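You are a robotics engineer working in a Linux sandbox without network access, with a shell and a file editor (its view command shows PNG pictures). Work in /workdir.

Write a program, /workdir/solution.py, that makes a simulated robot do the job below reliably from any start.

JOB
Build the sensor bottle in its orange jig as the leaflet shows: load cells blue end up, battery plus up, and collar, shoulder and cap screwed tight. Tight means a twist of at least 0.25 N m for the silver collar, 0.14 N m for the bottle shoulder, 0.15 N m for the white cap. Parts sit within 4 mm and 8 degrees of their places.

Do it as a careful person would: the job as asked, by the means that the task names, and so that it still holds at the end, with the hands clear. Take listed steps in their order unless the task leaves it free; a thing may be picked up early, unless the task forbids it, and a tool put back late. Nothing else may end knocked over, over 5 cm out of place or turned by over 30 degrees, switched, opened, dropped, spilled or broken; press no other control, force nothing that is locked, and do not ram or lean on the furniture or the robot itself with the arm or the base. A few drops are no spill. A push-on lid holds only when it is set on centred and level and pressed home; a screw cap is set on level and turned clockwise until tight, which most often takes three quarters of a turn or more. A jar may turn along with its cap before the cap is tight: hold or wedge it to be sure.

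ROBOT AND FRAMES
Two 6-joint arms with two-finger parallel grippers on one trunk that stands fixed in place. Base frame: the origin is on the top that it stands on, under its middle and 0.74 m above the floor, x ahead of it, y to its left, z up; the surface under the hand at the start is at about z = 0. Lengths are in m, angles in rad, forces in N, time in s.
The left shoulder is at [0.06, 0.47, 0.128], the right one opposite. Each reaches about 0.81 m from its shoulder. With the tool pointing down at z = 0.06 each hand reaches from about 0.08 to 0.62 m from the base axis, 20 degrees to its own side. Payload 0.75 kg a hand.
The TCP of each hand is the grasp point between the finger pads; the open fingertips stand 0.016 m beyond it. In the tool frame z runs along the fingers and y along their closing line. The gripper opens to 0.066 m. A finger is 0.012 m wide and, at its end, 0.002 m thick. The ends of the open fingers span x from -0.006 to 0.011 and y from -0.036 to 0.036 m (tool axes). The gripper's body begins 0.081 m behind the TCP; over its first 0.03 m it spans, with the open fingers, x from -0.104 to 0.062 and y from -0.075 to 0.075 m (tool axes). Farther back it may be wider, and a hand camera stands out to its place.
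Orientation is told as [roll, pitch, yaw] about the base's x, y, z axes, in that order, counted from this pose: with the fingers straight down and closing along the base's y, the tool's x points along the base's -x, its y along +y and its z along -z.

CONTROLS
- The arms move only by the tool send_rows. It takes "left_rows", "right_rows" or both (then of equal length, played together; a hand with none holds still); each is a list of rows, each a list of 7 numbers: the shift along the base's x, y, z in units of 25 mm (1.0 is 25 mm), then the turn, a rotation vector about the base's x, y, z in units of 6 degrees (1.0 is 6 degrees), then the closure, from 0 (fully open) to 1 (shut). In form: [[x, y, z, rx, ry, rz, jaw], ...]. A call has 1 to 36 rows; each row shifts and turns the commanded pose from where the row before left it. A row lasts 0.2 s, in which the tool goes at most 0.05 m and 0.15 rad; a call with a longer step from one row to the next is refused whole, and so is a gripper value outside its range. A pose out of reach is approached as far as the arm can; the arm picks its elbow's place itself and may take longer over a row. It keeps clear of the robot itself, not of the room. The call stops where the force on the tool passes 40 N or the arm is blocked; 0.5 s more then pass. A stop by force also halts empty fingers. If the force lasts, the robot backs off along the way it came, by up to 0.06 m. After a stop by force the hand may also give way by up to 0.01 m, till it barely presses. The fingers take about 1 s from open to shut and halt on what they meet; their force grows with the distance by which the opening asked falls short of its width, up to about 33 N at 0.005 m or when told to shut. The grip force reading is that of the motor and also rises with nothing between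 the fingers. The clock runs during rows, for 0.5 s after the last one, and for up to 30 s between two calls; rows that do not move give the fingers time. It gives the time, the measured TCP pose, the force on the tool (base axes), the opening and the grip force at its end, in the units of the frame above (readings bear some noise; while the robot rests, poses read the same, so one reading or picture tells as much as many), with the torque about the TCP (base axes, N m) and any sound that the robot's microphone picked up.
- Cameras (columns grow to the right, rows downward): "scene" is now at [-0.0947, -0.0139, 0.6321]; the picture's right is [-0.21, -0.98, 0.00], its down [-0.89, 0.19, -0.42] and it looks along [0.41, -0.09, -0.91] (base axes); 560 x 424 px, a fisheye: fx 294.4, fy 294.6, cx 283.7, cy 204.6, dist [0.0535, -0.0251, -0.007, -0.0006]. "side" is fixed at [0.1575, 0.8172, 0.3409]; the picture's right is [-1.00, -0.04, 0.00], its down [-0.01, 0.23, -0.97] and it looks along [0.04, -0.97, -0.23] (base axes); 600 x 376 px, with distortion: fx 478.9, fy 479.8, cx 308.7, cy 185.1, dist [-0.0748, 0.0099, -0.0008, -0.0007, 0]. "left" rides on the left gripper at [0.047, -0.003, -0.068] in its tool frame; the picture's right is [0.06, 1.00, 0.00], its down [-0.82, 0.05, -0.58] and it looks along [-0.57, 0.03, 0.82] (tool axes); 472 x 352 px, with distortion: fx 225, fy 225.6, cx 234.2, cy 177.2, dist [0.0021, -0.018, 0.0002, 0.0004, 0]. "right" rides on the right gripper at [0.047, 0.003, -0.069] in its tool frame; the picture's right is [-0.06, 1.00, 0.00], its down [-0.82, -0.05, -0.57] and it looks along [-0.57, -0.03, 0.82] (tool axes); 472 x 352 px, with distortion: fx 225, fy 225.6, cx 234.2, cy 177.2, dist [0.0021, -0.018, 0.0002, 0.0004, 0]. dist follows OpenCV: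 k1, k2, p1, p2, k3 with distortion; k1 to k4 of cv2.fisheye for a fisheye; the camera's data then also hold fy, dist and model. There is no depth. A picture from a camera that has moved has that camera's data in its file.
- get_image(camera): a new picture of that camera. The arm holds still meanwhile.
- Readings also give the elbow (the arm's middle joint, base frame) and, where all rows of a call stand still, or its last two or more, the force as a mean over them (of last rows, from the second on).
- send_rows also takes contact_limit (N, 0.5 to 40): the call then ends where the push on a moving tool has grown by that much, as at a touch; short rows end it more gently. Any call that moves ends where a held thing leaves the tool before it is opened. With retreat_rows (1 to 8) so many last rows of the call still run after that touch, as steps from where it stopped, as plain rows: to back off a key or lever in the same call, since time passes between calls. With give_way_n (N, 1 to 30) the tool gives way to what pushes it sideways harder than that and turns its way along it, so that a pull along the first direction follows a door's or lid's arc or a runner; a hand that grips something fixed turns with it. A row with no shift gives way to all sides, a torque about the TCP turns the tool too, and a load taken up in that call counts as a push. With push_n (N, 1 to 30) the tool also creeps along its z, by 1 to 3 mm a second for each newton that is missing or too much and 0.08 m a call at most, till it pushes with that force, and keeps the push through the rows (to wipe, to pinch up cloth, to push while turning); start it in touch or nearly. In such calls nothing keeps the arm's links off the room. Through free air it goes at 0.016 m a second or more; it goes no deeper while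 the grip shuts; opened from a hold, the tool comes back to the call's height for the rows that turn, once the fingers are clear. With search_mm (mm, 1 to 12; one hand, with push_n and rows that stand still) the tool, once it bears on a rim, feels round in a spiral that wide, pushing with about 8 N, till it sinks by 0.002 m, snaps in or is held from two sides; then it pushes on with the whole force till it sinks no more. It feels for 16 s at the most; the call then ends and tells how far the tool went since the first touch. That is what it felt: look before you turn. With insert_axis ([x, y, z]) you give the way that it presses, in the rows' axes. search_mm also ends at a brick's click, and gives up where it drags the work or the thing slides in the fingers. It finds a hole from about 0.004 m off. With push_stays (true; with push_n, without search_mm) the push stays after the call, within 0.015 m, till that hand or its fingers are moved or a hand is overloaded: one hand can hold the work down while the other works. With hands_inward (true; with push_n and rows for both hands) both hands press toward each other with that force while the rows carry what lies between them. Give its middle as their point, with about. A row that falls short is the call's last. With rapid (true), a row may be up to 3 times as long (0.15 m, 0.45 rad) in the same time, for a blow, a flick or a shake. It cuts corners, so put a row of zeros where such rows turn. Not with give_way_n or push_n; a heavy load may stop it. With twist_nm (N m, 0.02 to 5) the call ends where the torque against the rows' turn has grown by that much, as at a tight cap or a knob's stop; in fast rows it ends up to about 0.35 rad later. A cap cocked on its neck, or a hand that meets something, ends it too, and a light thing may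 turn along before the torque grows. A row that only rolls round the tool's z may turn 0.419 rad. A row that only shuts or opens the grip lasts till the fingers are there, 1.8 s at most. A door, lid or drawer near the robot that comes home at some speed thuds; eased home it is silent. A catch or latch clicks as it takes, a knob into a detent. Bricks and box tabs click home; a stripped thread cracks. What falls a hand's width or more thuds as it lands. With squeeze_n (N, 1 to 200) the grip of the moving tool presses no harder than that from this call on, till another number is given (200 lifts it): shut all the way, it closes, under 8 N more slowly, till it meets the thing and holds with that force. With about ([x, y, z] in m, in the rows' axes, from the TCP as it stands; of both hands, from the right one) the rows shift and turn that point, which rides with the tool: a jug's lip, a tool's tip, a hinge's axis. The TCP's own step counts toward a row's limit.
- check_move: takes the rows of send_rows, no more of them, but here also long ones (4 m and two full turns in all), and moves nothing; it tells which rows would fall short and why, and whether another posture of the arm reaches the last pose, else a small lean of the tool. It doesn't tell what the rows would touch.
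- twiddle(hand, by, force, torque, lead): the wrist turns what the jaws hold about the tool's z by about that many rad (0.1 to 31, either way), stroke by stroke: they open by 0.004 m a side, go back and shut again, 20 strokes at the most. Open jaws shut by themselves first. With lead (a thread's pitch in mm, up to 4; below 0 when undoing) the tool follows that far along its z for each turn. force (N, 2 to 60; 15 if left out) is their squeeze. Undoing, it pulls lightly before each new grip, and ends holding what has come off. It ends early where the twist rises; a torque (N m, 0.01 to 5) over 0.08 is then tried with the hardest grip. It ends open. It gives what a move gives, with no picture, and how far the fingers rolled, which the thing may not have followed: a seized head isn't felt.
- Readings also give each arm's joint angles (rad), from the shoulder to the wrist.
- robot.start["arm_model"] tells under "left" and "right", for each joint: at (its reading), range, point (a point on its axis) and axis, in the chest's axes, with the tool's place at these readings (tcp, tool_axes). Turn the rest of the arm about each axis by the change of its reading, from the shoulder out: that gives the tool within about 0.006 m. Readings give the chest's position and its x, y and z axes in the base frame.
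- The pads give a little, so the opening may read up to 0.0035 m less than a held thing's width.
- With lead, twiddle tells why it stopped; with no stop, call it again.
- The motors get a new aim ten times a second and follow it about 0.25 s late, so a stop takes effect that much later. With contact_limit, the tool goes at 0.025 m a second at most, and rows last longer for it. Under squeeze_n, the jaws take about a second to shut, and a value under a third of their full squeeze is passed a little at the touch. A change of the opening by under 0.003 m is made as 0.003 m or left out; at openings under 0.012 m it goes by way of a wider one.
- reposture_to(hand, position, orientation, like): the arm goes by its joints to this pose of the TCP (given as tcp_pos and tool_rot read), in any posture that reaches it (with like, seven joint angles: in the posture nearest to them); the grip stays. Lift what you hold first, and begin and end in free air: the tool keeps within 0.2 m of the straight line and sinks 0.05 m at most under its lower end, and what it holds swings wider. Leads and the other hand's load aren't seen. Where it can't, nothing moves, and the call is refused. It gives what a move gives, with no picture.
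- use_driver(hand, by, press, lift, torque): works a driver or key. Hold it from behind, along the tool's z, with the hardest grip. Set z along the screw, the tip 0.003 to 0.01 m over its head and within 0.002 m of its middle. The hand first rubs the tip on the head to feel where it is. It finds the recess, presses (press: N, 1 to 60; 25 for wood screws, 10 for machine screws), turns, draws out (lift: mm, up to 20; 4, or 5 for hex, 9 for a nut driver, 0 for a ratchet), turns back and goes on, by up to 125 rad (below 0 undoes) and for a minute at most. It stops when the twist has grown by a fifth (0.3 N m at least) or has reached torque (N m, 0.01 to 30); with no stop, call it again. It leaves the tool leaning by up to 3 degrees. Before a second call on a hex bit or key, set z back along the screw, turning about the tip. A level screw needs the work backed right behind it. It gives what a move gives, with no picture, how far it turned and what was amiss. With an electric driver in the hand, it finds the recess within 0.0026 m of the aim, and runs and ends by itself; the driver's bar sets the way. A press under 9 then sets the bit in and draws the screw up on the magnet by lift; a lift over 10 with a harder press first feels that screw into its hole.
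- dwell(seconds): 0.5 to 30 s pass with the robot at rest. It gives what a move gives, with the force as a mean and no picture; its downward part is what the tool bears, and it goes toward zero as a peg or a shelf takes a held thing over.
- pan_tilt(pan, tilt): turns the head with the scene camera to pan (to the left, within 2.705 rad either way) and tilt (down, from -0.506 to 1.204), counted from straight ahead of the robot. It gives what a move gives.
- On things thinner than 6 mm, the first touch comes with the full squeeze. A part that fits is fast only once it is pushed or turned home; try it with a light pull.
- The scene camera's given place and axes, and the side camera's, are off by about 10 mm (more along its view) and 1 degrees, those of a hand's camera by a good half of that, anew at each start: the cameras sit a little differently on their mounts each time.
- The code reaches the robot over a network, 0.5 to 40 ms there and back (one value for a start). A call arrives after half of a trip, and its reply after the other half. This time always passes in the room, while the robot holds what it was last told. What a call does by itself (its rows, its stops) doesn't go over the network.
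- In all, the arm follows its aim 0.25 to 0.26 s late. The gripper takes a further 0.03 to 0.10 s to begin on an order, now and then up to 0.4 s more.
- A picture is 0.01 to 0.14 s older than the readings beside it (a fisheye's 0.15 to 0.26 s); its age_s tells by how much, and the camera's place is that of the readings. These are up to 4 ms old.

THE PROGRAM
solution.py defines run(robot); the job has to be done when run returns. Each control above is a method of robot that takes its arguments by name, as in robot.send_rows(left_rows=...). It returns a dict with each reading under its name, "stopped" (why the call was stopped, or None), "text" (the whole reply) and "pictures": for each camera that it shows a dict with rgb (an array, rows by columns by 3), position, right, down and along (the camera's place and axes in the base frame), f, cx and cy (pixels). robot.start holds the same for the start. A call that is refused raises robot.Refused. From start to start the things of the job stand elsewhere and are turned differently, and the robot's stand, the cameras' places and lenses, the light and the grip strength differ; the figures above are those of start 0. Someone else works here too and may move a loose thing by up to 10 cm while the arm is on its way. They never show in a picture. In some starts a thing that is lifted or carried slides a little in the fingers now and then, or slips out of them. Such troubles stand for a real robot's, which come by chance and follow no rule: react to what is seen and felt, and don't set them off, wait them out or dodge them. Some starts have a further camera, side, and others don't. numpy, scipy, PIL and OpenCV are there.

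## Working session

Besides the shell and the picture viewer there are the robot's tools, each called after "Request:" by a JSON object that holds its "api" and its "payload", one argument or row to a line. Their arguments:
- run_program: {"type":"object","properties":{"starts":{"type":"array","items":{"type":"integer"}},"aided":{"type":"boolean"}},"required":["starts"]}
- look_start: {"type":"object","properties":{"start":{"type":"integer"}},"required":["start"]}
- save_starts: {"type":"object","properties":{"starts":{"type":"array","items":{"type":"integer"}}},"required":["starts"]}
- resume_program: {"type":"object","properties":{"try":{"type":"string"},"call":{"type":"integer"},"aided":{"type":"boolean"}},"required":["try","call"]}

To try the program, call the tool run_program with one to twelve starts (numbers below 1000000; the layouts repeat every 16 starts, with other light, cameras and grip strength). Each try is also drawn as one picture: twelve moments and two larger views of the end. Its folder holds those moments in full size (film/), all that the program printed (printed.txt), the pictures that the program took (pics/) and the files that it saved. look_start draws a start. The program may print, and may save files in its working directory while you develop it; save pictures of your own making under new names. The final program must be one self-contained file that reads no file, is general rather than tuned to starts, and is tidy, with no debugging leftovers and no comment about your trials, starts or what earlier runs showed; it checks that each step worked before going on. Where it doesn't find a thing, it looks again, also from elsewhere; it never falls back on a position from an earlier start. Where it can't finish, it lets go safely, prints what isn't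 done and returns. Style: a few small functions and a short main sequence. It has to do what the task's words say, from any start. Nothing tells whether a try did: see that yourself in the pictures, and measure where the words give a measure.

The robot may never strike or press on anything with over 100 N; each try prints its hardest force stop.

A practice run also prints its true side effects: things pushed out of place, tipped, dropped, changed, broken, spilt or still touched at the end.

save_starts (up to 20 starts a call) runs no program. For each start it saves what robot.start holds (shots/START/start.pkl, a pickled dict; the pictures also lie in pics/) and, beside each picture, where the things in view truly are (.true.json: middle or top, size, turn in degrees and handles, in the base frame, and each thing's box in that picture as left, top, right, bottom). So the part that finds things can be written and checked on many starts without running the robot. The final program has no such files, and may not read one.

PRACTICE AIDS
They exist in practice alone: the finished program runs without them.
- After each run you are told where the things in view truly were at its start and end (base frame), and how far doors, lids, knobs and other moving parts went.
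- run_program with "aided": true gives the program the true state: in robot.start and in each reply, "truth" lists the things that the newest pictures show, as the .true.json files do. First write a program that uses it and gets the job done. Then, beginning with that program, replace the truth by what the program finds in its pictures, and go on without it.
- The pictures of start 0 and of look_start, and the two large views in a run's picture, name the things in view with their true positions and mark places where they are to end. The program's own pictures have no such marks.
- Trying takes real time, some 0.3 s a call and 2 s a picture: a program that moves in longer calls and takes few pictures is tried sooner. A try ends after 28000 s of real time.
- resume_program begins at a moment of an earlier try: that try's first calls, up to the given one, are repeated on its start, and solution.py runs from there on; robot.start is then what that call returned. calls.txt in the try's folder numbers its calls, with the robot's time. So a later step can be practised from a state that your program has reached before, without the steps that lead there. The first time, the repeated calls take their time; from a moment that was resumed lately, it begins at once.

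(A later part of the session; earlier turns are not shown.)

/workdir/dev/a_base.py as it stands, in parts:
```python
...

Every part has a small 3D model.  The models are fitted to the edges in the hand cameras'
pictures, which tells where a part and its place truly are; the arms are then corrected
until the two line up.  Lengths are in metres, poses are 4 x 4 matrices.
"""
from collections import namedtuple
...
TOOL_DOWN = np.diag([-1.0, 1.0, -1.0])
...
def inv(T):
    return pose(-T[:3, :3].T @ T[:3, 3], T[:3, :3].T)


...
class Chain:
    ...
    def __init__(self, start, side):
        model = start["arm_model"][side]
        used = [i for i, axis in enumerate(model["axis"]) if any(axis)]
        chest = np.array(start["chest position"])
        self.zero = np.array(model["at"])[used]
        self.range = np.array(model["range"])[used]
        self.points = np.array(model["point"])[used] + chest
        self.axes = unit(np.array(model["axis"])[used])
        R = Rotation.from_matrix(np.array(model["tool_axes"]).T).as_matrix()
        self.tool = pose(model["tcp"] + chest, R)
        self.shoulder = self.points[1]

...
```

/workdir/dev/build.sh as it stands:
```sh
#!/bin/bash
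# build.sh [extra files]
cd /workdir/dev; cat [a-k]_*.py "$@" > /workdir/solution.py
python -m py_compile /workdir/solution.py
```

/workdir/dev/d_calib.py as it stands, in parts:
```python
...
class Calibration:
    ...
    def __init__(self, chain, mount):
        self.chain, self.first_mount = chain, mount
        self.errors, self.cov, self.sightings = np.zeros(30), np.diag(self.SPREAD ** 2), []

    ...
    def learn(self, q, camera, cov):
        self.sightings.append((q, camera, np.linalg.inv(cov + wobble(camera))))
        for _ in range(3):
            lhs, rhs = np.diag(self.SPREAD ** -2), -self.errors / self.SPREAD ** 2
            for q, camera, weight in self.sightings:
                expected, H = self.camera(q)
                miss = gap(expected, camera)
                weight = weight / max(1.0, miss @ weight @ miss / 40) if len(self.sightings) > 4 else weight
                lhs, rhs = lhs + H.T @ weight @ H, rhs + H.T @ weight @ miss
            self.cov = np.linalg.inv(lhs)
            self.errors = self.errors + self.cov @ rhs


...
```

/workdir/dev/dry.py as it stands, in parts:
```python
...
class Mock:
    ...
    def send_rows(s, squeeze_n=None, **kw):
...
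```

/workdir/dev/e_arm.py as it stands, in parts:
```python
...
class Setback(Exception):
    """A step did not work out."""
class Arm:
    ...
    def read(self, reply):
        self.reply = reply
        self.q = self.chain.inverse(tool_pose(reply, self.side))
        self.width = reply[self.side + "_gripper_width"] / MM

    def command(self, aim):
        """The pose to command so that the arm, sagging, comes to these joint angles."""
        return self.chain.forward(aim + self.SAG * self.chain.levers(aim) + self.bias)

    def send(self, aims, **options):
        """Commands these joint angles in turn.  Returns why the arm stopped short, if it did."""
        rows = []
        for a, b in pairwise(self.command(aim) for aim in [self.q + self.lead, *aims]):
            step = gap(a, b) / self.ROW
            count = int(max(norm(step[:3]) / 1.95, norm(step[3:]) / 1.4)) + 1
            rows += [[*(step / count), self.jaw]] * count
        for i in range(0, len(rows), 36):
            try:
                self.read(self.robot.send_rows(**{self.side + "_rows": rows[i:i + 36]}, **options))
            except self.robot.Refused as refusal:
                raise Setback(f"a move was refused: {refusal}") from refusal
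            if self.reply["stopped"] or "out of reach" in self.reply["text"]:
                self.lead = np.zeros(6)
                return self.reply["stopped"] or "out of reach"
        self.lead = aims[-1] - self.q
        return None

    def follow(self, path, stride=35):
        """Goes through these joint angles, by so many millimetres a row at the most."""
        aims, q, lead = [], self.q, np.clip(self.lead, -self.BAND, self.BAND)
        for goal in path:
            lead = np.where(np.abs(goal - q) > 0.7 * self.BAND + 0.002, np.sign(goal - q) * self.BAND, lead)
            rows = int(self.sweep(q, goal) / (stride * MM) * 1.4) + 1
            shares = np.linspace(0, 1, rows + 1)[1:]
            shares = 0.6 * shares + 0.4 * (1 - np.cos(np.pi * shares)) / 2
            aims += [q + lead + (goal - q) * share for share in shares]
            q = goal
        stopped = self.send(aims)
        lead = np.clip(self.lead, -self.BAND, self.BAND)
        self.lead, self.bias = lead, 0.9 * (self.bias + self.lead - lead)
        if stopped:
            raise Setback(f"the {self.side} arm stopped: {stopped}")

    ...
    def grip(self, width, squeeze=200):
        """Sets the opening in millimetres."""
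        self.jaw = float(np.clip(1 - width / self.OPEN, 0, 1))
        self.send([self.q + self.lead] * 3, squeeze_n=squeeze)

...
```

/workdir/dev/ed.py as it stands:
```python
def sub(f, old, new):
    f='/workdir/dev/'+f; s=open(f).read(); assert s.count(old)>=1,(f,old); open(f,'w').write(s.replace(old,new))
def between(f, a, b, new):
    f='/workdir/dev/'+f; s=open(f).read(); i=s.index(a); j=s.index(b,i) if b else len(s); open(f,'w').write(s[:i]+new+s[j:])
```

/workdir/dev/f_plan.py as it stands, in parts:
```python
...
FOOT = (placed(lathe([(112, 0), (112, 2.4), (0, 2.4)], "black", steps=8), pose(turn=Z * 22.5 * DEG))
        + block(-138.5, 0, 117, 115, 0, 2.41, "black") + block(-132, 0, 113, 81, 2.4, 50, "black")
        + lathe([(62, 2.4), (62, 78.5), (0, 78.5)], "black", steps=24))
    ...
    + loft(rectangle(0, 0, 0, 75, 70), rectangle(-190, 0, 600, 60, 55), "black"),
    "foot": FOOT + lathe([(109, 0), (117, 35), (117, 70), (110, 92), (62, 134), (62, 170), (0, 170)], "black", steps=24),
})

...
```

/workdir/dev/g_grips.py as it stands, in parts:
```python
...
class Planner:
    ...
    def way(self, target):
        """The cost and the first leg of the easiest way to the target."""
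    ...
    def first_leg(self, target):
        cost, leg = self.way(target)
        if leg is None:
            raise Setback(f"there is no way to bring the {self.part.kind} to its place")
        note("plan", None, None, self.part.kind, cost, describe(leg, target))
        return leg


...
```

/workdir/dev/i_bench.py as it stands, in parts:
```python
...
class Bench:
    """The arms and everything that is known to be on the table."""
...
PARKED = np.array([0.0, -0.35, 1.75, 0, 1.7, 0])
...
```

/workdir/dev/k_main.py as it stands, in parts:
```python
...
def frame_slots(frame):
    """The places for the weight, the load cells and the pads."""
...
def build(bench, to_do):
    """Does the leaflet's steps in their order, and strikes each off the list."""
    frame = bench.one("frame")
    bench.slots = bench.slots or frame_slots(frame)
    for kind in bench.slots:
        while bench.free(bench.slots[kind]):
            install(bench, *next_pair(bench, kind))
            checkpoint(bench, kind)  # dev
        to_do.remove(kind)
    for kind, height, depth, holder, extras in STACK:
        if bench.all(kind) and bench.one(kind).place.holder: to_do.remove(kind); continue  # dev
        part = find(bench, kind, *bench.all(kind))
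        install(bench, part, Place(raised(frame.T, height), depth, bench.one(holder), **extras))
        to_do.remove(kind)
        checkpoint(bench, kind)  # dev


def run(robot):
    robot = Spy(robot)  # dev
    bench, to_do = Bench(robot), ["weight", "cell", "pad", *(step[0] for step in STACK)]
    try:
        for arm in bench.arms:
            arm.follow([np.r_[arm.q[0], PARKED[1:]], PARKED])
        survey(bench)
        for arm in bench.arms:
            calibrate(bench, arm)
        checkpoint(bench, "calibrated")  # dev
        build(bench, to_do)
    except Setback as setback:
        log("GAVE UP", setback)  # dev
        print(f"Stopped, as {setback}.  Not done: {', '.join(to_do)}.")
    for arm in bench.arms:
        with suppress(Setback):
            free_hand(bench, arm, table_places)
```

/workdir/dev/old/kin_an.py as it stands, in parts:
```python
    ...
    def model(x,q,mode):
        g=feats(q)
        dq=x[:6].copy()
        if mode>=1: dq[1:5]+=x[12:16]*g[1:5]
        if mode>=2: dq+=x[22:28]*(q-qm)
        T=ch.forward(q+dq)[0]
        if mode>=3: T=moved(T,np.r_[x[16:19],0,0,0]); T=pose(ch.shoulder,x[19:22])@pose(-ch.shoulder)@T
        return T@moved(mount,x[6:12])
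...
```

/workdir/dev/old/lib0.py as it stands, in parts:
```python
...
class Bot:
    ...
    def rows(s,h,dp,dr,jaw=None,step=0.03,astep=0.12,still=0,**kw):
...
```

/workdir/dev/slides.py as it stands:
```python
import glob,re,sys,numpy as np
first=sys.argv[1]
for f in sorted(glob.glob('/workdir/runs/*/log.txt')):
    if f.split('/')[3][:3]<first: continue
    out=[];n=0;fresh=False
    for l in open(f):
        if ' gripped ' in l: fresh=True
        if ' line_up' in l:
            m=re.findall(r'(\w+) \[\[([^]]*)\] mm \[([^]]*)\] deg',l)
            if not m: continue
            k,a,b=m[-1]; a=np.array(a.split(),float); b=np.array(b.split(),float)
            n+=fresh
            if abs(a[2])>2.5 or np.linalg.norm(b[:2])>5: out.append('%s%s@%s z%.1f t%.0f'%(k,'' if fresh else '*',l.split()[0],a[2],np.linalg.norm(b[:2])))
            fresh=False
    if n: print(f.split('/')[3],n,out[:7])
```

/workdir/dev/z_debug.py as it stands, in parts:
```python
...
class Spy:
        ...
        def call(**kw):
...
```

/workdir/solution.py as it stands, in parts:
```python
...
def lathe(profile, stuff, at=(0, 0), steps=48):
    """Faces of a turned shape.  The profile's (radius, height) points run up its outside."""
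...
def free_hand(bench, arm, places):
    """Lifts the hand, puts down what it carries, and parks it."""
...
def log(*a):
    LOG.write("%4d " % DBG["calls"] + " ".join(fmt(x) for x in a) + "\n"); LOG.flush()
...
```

```bash
cd /workdir/dev; python - <<'E'
from ed import *
sub('e_arm.py','''    def follow(self, path, stride=35):''','''    def reposture(self, q):
        """Goes to these joint angles by the joints, however the elbow is bent now."""
        T = self.command(q)
        angles = Rotation.from_matrix(T[:3, :3] @ TOOL_DOWN).as_euler("xyz")
        self.call(self.robot.reposture_to, hand=self.side, position=T[:3, 3].tolist(),
                  orientation=angles.tolist(), like=np.insert(q, 2, 0).tolist())
        self.lead = q - self.q

    def follow(self, path, stride=35):''')
sub('e_arm.py','''            try:
                self.read(self.robot.send_rows(**{self.side + "_rows": rows[i:i + 36]}, **options))
            except self.robot.Refused as refusal:
                raise Setback(f"a move was refused: {refusal}") from refusal
''','''            self.call(self.robot.send_rows, **{self.side + "_rows": rows[i:i + 36]}, **options)
''')
sub('e_arm.py','''    def command(self, aim):''','''    def call(self, control, **arguments):
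        try:
            self.read(control(**arguments))
        except self.robot.Refused as refusal:
            raise Setback(f"a move was refused: {refusal}") from refusal

    def command(self, aim):''')
sub('k_main.py','''            arm.follow([np.r_[arm.q[0], PARKED[1:]], PARKED])
''','''            arm.reposture(np.r_[arm.q[0], PARKED[1:]])
            arm.follow([PARKED])
''')
E
cat > t11.py <<'E'

def run(robot):
    bench = Bench(robot)
    np.set_printoptions(precision=3)
    for arm in bench.arms:
        print(arm.side, "start", arm.q, robot.start[arm.side + "_joint angles"])
        arm.reposture(np.r_[arm.q[0], PARKED[1:]])
        print(arm.reply["clock"], arm.q, arm.lead, arm.reply["stopped"], arm.reply["text"].splitlines()[-1][:200], list(arm.reply["pictures"]))
        arm.follow([PARKED])
        print(arm.q, arm.lead, arm.bias)
E
./build.sh z_debug.py t11.py; grep -v "   step" ../runs/049_start82/log.txt | awk '$1>=935 && $1<=975' | cut -c1-190;  grep -v "   step" ../runs/049_start81/log.txt | awk '$1>=180 && $1<=225' | cut -c1-190
```

```text
 935 PECK shoulder height 2.1 [[-1.4  2.2  2.1] mm [ 0.7  0.4 -0.2] deg] [-1.1, 1.6, 13.2]
 936 line_up shoulder [[ 2.7 -0.8  0.1] mm [-0.6 -2.  -0.1] deg] 0.52/109
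 936 BOTTOM [[1.3 1.4 2.2] mm [ 0.1 -1.6 -0.2] deg]
 943 plan shoulder 0.10 left w26 t0 -> direct
 948 spot shoulder [[ 0.8  2.4 -0.4] mm [ 0.  -0.1 -0. ] deg] 0.91/117
 950 spot shoulder [[-0.3 -0.1  0.8] mm [-0.2 -0.3 -0. ] deg] 0.80/128
 957 lowered [[-0.1  0.2  0.3] mm [-0.1 -0.2  0. ] deg]
 958 gripped 25.50
 959 STOPPED send_rows stopped in row 6 (left hand): the held thing left the tool; the commanded pose is now the measured one
 959 EXTRA send_rows stopped in row 6 (left hand) the held thing left the tool; the commanded pose is now the measured one
 959 SETBACK the left arm stopped: stopped in row 6 (left hand): the held thing left the tool; the commanded pose is now the measured one [([0.142, -0.036, 0.04], 30.0, 0)]
 966 overview [[  0.8  -3.4 -21.1] mm [0.5 0.6 0.1] deg] 0.80/484
 966 search ring 5.20 [236.2 -88.4  -0. ] 1.00/45
 966 search cap 2.73 [ 449.3 -102.4   -0. ] 0.78/19
 966 search shoulder 4.42 [200.   -6.7  37.9] 0.84/58
 966 plan shoulder 4.91 right w62 t109 -> [ 120 -157] lying
 969 spot shoulder [[ 1.3 -4.4  1.4] mm [0.1 0.4 2.2] deg] 0.87/176
 974 spot shoulder [[0.5 7.6 1.5] mm [ 0.   0.3 -5.3] deg] 0.84/235
 182 PECK cell height 6.3 [[ 0.1 -0.4  6.3] mm [-0.7 -0.5  0.3] deg] [1.4, -3.4, 3.5]
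 183 line_up frame [[-0.7  1.5  1.2] mm [ 0.2 -0.   0.1] deg] cell [[ 0.  -0.4  0. ] mm [-0.3  0.  -0.1] deg] 0.82/305 0.81/74
 183 BOTTOM [[ 0.  -1.5  5.6] mm [-1.3 -0.3 -0.1] deg]
 192 spot cell [[-0.1 -2.8 -0.3] mm [-1.7 -0.4  1.2] deg] 1.00/66
 192 PLACED cell [[-0.1 -2.8 -0.3] mm [-1.7 -0.4  1.2] deg] [([0.255, -0.003, 0.058], -90.0, 0)] [([0.255, -0.02, 0.066], -90.0, 0)]
 192 === checkpoint cell real 296 s
 192 plan cell 0.59 left w12 t-4 -> direct
 195 spot cell [[-1.  3. -0.] mm [ 0.4 -0.1 -0.6] deg] 0.81/26
 199 spot cell [[-0.3  0.6 -0. ] mm [0.2 0.2 1.2] deg] 0.79/42
 203 SETBACK the fingers do not get round the cell [([0.225, 0.277, 0.038], 0.0, 0)]
 207 spot cell [[ 0.2  0.1 -0.1] mm [-1.4 -1.7  1.5] deg] 0.83/26
 207 plan cell 0.60 left w12 t-12 -> direct
 210 spot cell [[ 2.   2.3 -0.1] mm [ 0.3 -3.   0.3] deg] 1.00/28
 215 spot cell [[-2.7  1.4  0.1] mm [0.9 2.4 0.9] deg] 0.85/40
 223 lowered [[0.2 0.2 0.2] mm [ 0.2  0.5 -0.2] deg]
 224 gripped 11.20
```

Request:
{"api": "run_program", "payload": {
  "starts": [74,0]
}}

```text
start 74: the program ran to its end; ended at 9 s after 4 calls; force stops 0; side effects: none; picture: runs/051_start74/film.png
truly, at the start (base frame, m): load cell middle [0.275, 0.327, 0.038], turned 0.0 degrees; black grip pad middle [0.331, 0.327, 0.051], turned 180.0 degrees; load cell middle [0.275, 0.272, 0.038], turned 0.0 degrees; black grip pad middle [0.331, 0.272, 0.051], turned 180.0 degrees; load cell middle [0.275, 0.217, 0.038], turned 0.0 degrees; black grip pad middle [0.331, 0.217, 0.051], turned 180.0 degrees; load cell middle [0.275, 0.162, 0.038], turned 0.0 degrees; black grip pad middle [0.331, 0.162, 0.051], turned 180.0 degrees; brass weight middle [0.37, -0.075, 0.062], turned -90.0 degrees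; purple sensor board middle [0.336, -0.184, 0.007], turned 43.0 degrees; yellow battery middle [0.463, -0.047, 0.011], turned 69.0 degrees; teal light ring middle [0.179, -0.153, 0.005], turned 24.0 degrees; silver collar middle [0.148, -0.011, 0.015], turned 15.0 degrees; bottle shoulder middle [0.457, 0.066, 0.025], turned 10.0 degrees; white cap middle [0.427, -0.128, 0.009], turned -178.0 degrees; bottle frame middle [0.305, 0.03, 0.066], turned -90.0 degrees
truly, at the end (base frame, m): load cell middle [0.275, 0.327, 0.038], turned 0.0 degrees; black grip pad middle [0.331, 0.327, 0.051], turned 180.0 degrees; load cell middle [0.275, 0.272, 0.038], turned 0.0 degrees; black grip pad middle [0.331, 0.272, 0.051], turned 180.0 degrees; load cell middle [0.275, 0.217, 0.038], turned 0.0 degrees; black grip pad middle [0.331, 0.217, 0.051], turned 180.0 degrees; load cell middle [0.275, 0.162, 0.038], turned 0.0 degrees; black grip pad middle [0.331, 0.162, 0.051], turned 180.0 degrees; brass weight middle [0.37, -0.075, 0.062], turned -90.0 degrees; purple sensor board middle [0.336, -0.184, 0.007], turned 43.0 degrees; yellow battery middle [0.463, -0.047, 0.011], turned 69.0 degrees; teal light ring middle [0.179, -0.153, 0.005], turned 24.0 degrees; silver collar middle [0.148, -0.011, 0.015], turned 15.0 degrees; bottle shoulder middle [0.457, 0.066, 0.025], turned 10.0 degrees; white cap middle [0.427, -0.128, 0.009], turned -178.0 degrees; oscilloscope scale knob middle [0.559, -0.495, 0.115], turned to 0.0 degrees (shut 0.0, open 270.0)
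truly, parts that move: oscilloscope scale knob turns from 0 (shut) to 270 (open) degrees: 0 at the start, 0 to 0 on the way, 0 at the end
left start [ 0.642 -0.132  1.457  0.     1.837  0.638] [0.642, -0.133, 0.0, 1.457, 0.0, 1.836, 0.639]
1.2 [ 0.642 -0.342  1.738 -0.     1.705  0.011] [-0.    -0.008  0.012  0.    -0.005 -0.011] None head pan, tilt: [0.176, 1.045] []
[-0.003 -0.358  1.753  0.002  1.701 -0.002] [-0.001 -0.     0.005 -0.002 -0.003 -0.003] [ 0.  0.  0.  0. -0.  0.]
right start [0.979 0.841 0.256 0.003 2.083 0.972] [0.979, 0.873, 0.0, 0.192, 0.003, 2.115, 0.972]
5.8 [ 0.978 -0.345  1.74  -0.     1.7    0.008] [ 0.001 -0.005  0.01   0.     0.    -0.008] None head pan, tilt: [0.176, 1.045] []
[-0.002 -0.35   1.75   0.002  1.7   -0.003] [-0.002 -0.005  0.008 -0.002  0.    -0.002] [0. 0. 0. 0. 0. 0.]

start 0: the program ran to its end; ended at 8 s after 4 calls; force stops 0; side effects: none; picture: runs/051_start0/film.png
truly, at the start (base frame, m): load cell middle [0.225, 0.277, 0.038], turned 0.0 degrees; black grip pad middle [0.281, 0.277, 0.051], turned 180.0 degrees; load cell middle [0.225, 0.222, 0.038], turned 0.0 degrees; black grip pad middle [0.281, 0.222, 0.051], turned 180.0 degrees; load cell middle [0.225, 0.167, 0.038], turned 0.0 degrees; black grip pad middle [0.281, 0.167, 0.051], turned 180.0 degrees; load cell middle [0.225, 0.112, 0.038], turned 0.0 degrees; black grip pad middle [0.281, 0.112, 0.051], turned 180.0 degrees; brass weight middle [0.32, -0.125, 0.062], turned -90.0 degrees; purple sensor board middle [0.304, -0.31, 0.007], turned -175.0 degrees; yellow battery middle [0.205, -0.256, 0.011], turned 74.0 degrees; teal light ring middle [0.118, -0.112, 0.005], turned 55.0 degrees; silver collar middle [0.147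, 0.007, 0.015], turned 7.0 degrees; bottle shoulder middle [0.362, -0.014, 0.025], turned 66.0 degrees; white cap middle [0.192, -0.125, 0.009], turned -129.0 degrees; bottle frame middle [0.255, -0.02, 0.066], turned -90.0 degrees
truly, at the end (base frame, m): load cell middle [0.225, 0.277, 0.038], turned 0.0 degrees; black grip pad middle [0.281, 0.277, 0.051], turned 180.0 degrees; load cell middle [0.225, 0.222, 0.038], turned 0.0 degrees; black grip pad middle [0.281, 0.222, 0.051], turned 180.0 degrees; load cell middle [0.225, 0.167, 0.038], turned 0.0 degrees; black grip pad middle [0.281, 0.167, 0.051], turned 180.0 degrees; load cell middle [0.225, 0.112, 0.038], turned 0.0 degrees; black grip pad middle [0.281, 0.112, 0.051], turned 180.0 degrees; brass weight middle [0.32, -0.125, 0.062], turned -90.0 degrees; purple sensor board middle [0.304, -0.31, 0.007], turned -175.0 degrees; yellow battery middle [0.205, -0.256, 0.011], turned 74.0 degrees; teal light ring middle [0.118, -0.112, 0.005], turned 55.0 degrees; silver collar middle [0.147, 0.007, 0.015], turned 7.0 degrees; bottle shoulder middle [0.362, -0.014, 0.025], turned 66.0 degrees; white cap middle [0.192, -0.125, 0.009], turned -129.0 degrees; oscilloscope scale knob middle [0.509, -0.545, 0.115], turned to 0.0 degrees (shut 0.0, open 270.0)
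truly, parts that move: oscilloscope scale knob turns from 0 (shut) to 270 (open) degrees: 0 at the start, 0 to 0 on the way, 0 at the end
left start [ 0.707  0.122  1.392 -0.001  1.648  0.703] [0.707, 0.12, 0.0, 1.395, -0.002, 1.646, 0.703]
1.3 [ 0.708 -0.343  1.74  -0.     1.7    0.003] [-0.001 -0.007  0.01   0.    -0.    -0.003] None head pan, tilt: [-0.211, 1.138] []
[-0.005 -0.352  1.75  -0.002  1.701 -0.004] [ 0.001 -0.005  0.008  0.002 -0.001  0.001] [0. 0. 0. 0. 0. 0.]
right start [0.968 0.675 0.527 0.001 1.964 0.962] [0.967, 0.674, 0.0, 0.527, 0.002, 1.963, 0.96]
5.5 [ 0.971 -0.346  1.742 -0.     1.703  0.004] [-0.003 -0.004  0.008  0.    -0.003 -0.004] None head pan, tilt: [-0.211, 1.138] []
[ 0.006 -0.353  1.752 -0.002  1.697 -0.002] [-0.004 -0.001  0.006  0.002 -0.    -0.002] [-0.005  0.     0.     0.     0.     0.   ]
```

```bash
cd /workdir; awk '$1>=199 && $1<=203' runs/049_start81/log.txt | cut -c1-190; python dev/slides.py 049 2>&1 | tail -20 | cut -c1-170; grep -h "stroke" runs/049*/log.txt | awk '{k=$3; s=$0; sub(/^[^[]*\[/,"",s); sub(/\].*/,"",s); n=split(s,a," "); if (n<31) printf "%s:%s,%s,%s  ", substr(k,1,3), a[n-2],a[n-1],a[n]}'
```

```text
 199 spot cell [[-0.3  0.6 -0. ] mm [0.2 0.2 1.2] deg] 0.79/42
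 200    step h 16.5 drop 5.9 sunk 0.3 pressing -0.3 fz 2.4
 201    step h 14.5 drop 5.8 sunk 2.1 pressing 3.1 fz 11.7
 202    step h 13.9 drop 5.1 sunk 0.6 pressing 7.5 fz 19.0
 203    step h 13.6 drop 4.9 sunk 0.3 pressing 12.0 fz 27.6
 203 SETBACK the fingers do not get round the cell [([0.225, 0.277, 0.038], 0.0, 0)]
049_start75 17 ['shoulder@962 z-3.3 t0', 'shoulder*@964 z-3.4 t1']
049_start76 17 []
049_start77 17 ['collar@498 z2.8 t2']
049_start78 16 ['shoulder@879 z-0.2 t6']
049_start79 17 ['cap@1288 z-1.3 t5']
049_start80 17 ['shoulder@876 z-3.1 t1']
049_start81 17 []
049_start82 18 []
049_start83 18 []
049_start84 18 []
049_start85 17 ['shoulder@945 z-3.5 t1']
col:44,55,70  sho:31,33,35  cap:29,43,49  col:43,25,63  sho:32,33,40  cap:13,41,48  col:45,52,60  sho:32,34,35  cap:27,35,40  col:36,34,60  sho:30,34,33  cap:30,41,37  col:45,52,60  sho:32,38,36  cap:33,38,37  col:40,45,54  sho:32,37,35  cap:32,42,50  col:25,22,71  sho:34,37,48  cap:11,37,36  col:41,56,57  sho:30,37,39  cap:14,39,47  sho:32,35,41  cap:26,40,37  sho:37,30,53  cap:11,37,50  sho:32,35,40  cap:32,36,34  
```

```bash
cd /workdir/dev; python - <<'E'
from ed import *
sub('k_main.py','''    for arm in bench.arms:
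        with suppress(Setback):
            free_hand(bench, arm, table_places)
''','''    for arm, places in product(bench.arms, (stopovers, table_places)):
        with suppress(Setback):
            free_hand(bench, arm, places)
''')
sub('k_main.py','''    bench.slots = bench.slots or frame_slots(frame)
''','''    kept = bench.slots  # dev
    bench.slots = frame_slots(frame)
    bench.slots = kept or bench.slots  # dev
''')
E
cat > finalize.py <<'E'
import glob, re, ast, collections, sys
text = "".join(open(f).read() for f in sorted(glob.glob("/workdir/dev/[a-k]_*.py")))
lines = [l for l in text.splitlines() if not l.rstrip().endswith("# dev") and not re.match(r"\s*note\(", l)]
text = "\n".join(lines) + "\n"
open(sys.argv[1] if len(sys.argv) > 1 else "/workdir/solution.py", "w").write(text)
tree = ast.parse(text)
stores, loads = collections.Counter(), collections.Counter()
for n in ast.walk(tree):
    if isinstance(n, ast.Name): (loads if isinstance(n.ctx, ast.Load) else stores)[n.id] += 1
    if isinstance(n, ast.Attribute): (loads if isinstance(n.ctx, ast.Load) else stores)[n.attr] += 1
    if isinstance(n, (ast.FunctionDef, ast.ClassDef)): stores[n.name] += 1
    if isinstance(n, ast.alias): stores[n.asname or n.name] += 1
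print("never read:", [k for k in stores if not loads[k]])
for f in ast.walk(tree):
    if isinstance(f, ast.FunctionDef):
        st = {n.id for n in ast.walk(f) if isinstance(n, ast.Name) and isinstance(n.ctx, ast.Store)} | {a.arg for a in f.args.args}
        ld = {n.id for n in ast.walk(f) if isinstance(n, ast.Name) and isinstance(n.ctx, ast.Load)}
        if st - ld - {"_", "self"}: print("unused in", f.name, st - ld - {"_"})
print(len(lines), "lines; long:", [(i + 1, len(l)) for i, l in enumerate(lines) if len(l) > 120])
print("longest:", sorted(((f.end_lineno - f.lineno + 1, f.name) for f in ast.walk(tree) if isinstance(f, ast.FunctionDef)), reverse=True)[:8])
print([w for w in ("truth", "log(", "checkpoint", "Spy", "DBG", "open(", "pickle", "describe") if w in text])
E
python finalize.py /tmp/final.py; grep -n "squeeze\|\.tilt\|release\b" /tmp/final.py
```

```text
never read: ['run', '__init__', '_']
unused in first_leg {'cost'}
1646 lines; long: [(872, 121)]
longest: [(32, 'outline'), (30, 'lower'), (26, 'candidates'), (24, 'best_grasp'), (20, 'tighten'), (20, 'slide_into_place'), (20, 'route'), (20, 'refine')]
['log(']
753:    def grip(self, width, squeeze=200):
756:        self.send([self.q + self.lead] * 3, squeeze_n=squeeze)
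890:        self.width, self.gape, self.tilt, self.cost, self.grasps = width, gape, tilt, cost, grasps
936:        self.release, self.hover = raised(T, drop), raised(T, depth + 0.008)
943:    if place.twist and abs(grip.tilt) > 50:
946:        if apply(place.release @ grasp, hand_cloud(gape)[0][::10])[:, 2].min() < 0:
949:        for T in (place.release, place.gate, place.hover):
```

```bash
cd /workdir/dev; python - <<'E'
from ed import *
sub('e_arm.py','''    def grip(self, width, squeeze=200):''','''    def grip(self, width):''')
sub('e_arm.py',''' * 3, squeeze_n=squeeze)''',''' * 3)''')
sub('e_arm.py','def send(self, aims, **options):','def send(self, aims):')
sub('e_arm.py','rows[i:i + 36]}, **options)','rows[i:i + 36]})')
sub('g_grips.py','''        cost, leg = self.way(target)
''','''        leg = self.way(target)[1]
''')
sub('g_grips.py','self.part.kind, cost, describe','self.part.kind, self.way(target)[0], describe')
sub('d_calib.py','self.errors, self.cov, self.sightings = np.zeros(30), np.diag(self.SPREAD ** 2), []','self.errors, self.sightings = np.zeros(30), []')
sub('d_calib.py','''            self.cov = np.linalg.inv(lhs)
            self.errors = self.errors + self.cov @ rhs
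''','''            self.errors = self.errors + np.linalg.solve(lhs, rhs)
''')
sub('f_plan.py','''    "foot": FOOT + lathe([(109, 0), (117, 35), (117, 70), (110, 92), (62, 134), (62, 170), (0, 170)], "black", steps=24),''','''    "foot": FOOT + lathe([(109, 0), (117, 35), (117, 70), (110, 92), (62, 134), (62, 170), (0, 170)],
                         "black", steps=24),''')
sub('a_base.py','''        self.range = np.array(model["range"])[used]
''','')
sub('a_base.py','''Every part has a small 3D model.  The models are fitted to the edges in the hand cameras'
pictures, which tells where a part and its place truly are; the arms are then corrected
until the two line up.  Lengths are in metres, poses are 4 x 4 matrices.
''','''The head camera finds the things on the table.  Each of them has a small 3D model, which is
fitted to the edges in the hand cameras' pictures; that tells where a part and its place truly
are, and the arm is corrected until the two line up.  Every grip, seat and thread is checked,
and after a setback the part is looked for anew.  The main sequence is at the end of the file.
Lengths are in metres unless told otherwise, and poses are 4 x 4 matrices.
''')
E
grep -n "\.range\|\.cov\b" [a-k]_*.py | grep -v "body\.\|b\.cov" ; python finalize.py; sed -n '/^# -* the job/,$p' ../solution.py; cp ../solution.py /workdir/dev/old/final_v1.py
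```

```text
b_vis.py:61:        self.mesh, self.T, self.prior, self.cov = mesh, T, T, cov
never read: ['run', '__init__', '_']
1647 lines; long: []
longest: [(32, 'outline'), (30, 'lower'), (26, 'candidates'), (24, 'best_grasp'), (20, 'tighten'), (20, 'slide_into_place'), (20, 'route'), (20, 'refine')]
['log(']
# ---------------------------------------------------------------- the job

def frame_slots(frame):
    """The places for the weight, the load cells and the pads."""
    floor = raised(frame.T, 0.0265)
    slots = {"weight": [Place(floor, 0.0995, frame, drop=0.006)]}
    for kind, radius in (("cell", CELL_RADIUS), ("pad", PAD_RADIUS)):
        slots[kind] = [Place(floor @ turn @ pose(X * radius * MM), 0.0155, frame, (floor @ turn)[:3, 0] * 0.03, 0.005)
                       for turn in QUARTERS]
    return slots


STACK = [
    ("collar", 0.1225, 0.016, "frame", dict(thread=(0.25, 3, 0.005))),
    ("board", 0.1416, 0.005, "collar", {}),
    ("battery", 0.1434, 0.011, "board", {}),
    ("shoulder", 0.1295, 0.0375, "collar", dict(thread=(0.14, 2, 0.006), way_out=Z * 0.004)),
    ("ring", 0.1817, 0.021, "shoulder", {}),
    ("cap", 0.1967, 0.006, "shoulder", dict(thread=(0.15, 2, 0.006))),
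]


def build(bench, to_do):
    """Does the leaflet's steps in their order, and strikes each off the list."""
    frame = bench.one("frame")
    bench.slots = frame_slots(frame)
    for kind in bench.slots:
        while bench.free(bench.slots[kind]):
            install(bench, *next_pair(bench, kind))
        to_do.remove(kind)
    for kind, height, depth, holder, extras in STACK:
        part = find(bench, kind, *bench.all(kind))
        install(bench, part, Place(raised(frame.T, height), depth, bench.one(holder), **extras))
        to_do.remove(kind)


def run(robot):
    bench, to_do = Bench(robot), ["weight", "cell", "pad", *(step[0] for step in STACK)]
    try:
        for arm in bench.arms:
            arm.reposture(np.r_[arm.q[0], PARKED[1:]])
            arm.follow([PARKED])
        survey(bench)
        for arm in bench.arms:
            calibrate(bench, arm)
        build(bench, to_do)
    except Setback as setback:
        print(f"Stopped, as {setback}.  Not done: {', '.join(to_do)}.")
    for arm, places in product(bench.arms, (stopovers, table_places)):
        with suppress(Setback):
            free_hand(bench, arm, places)
```

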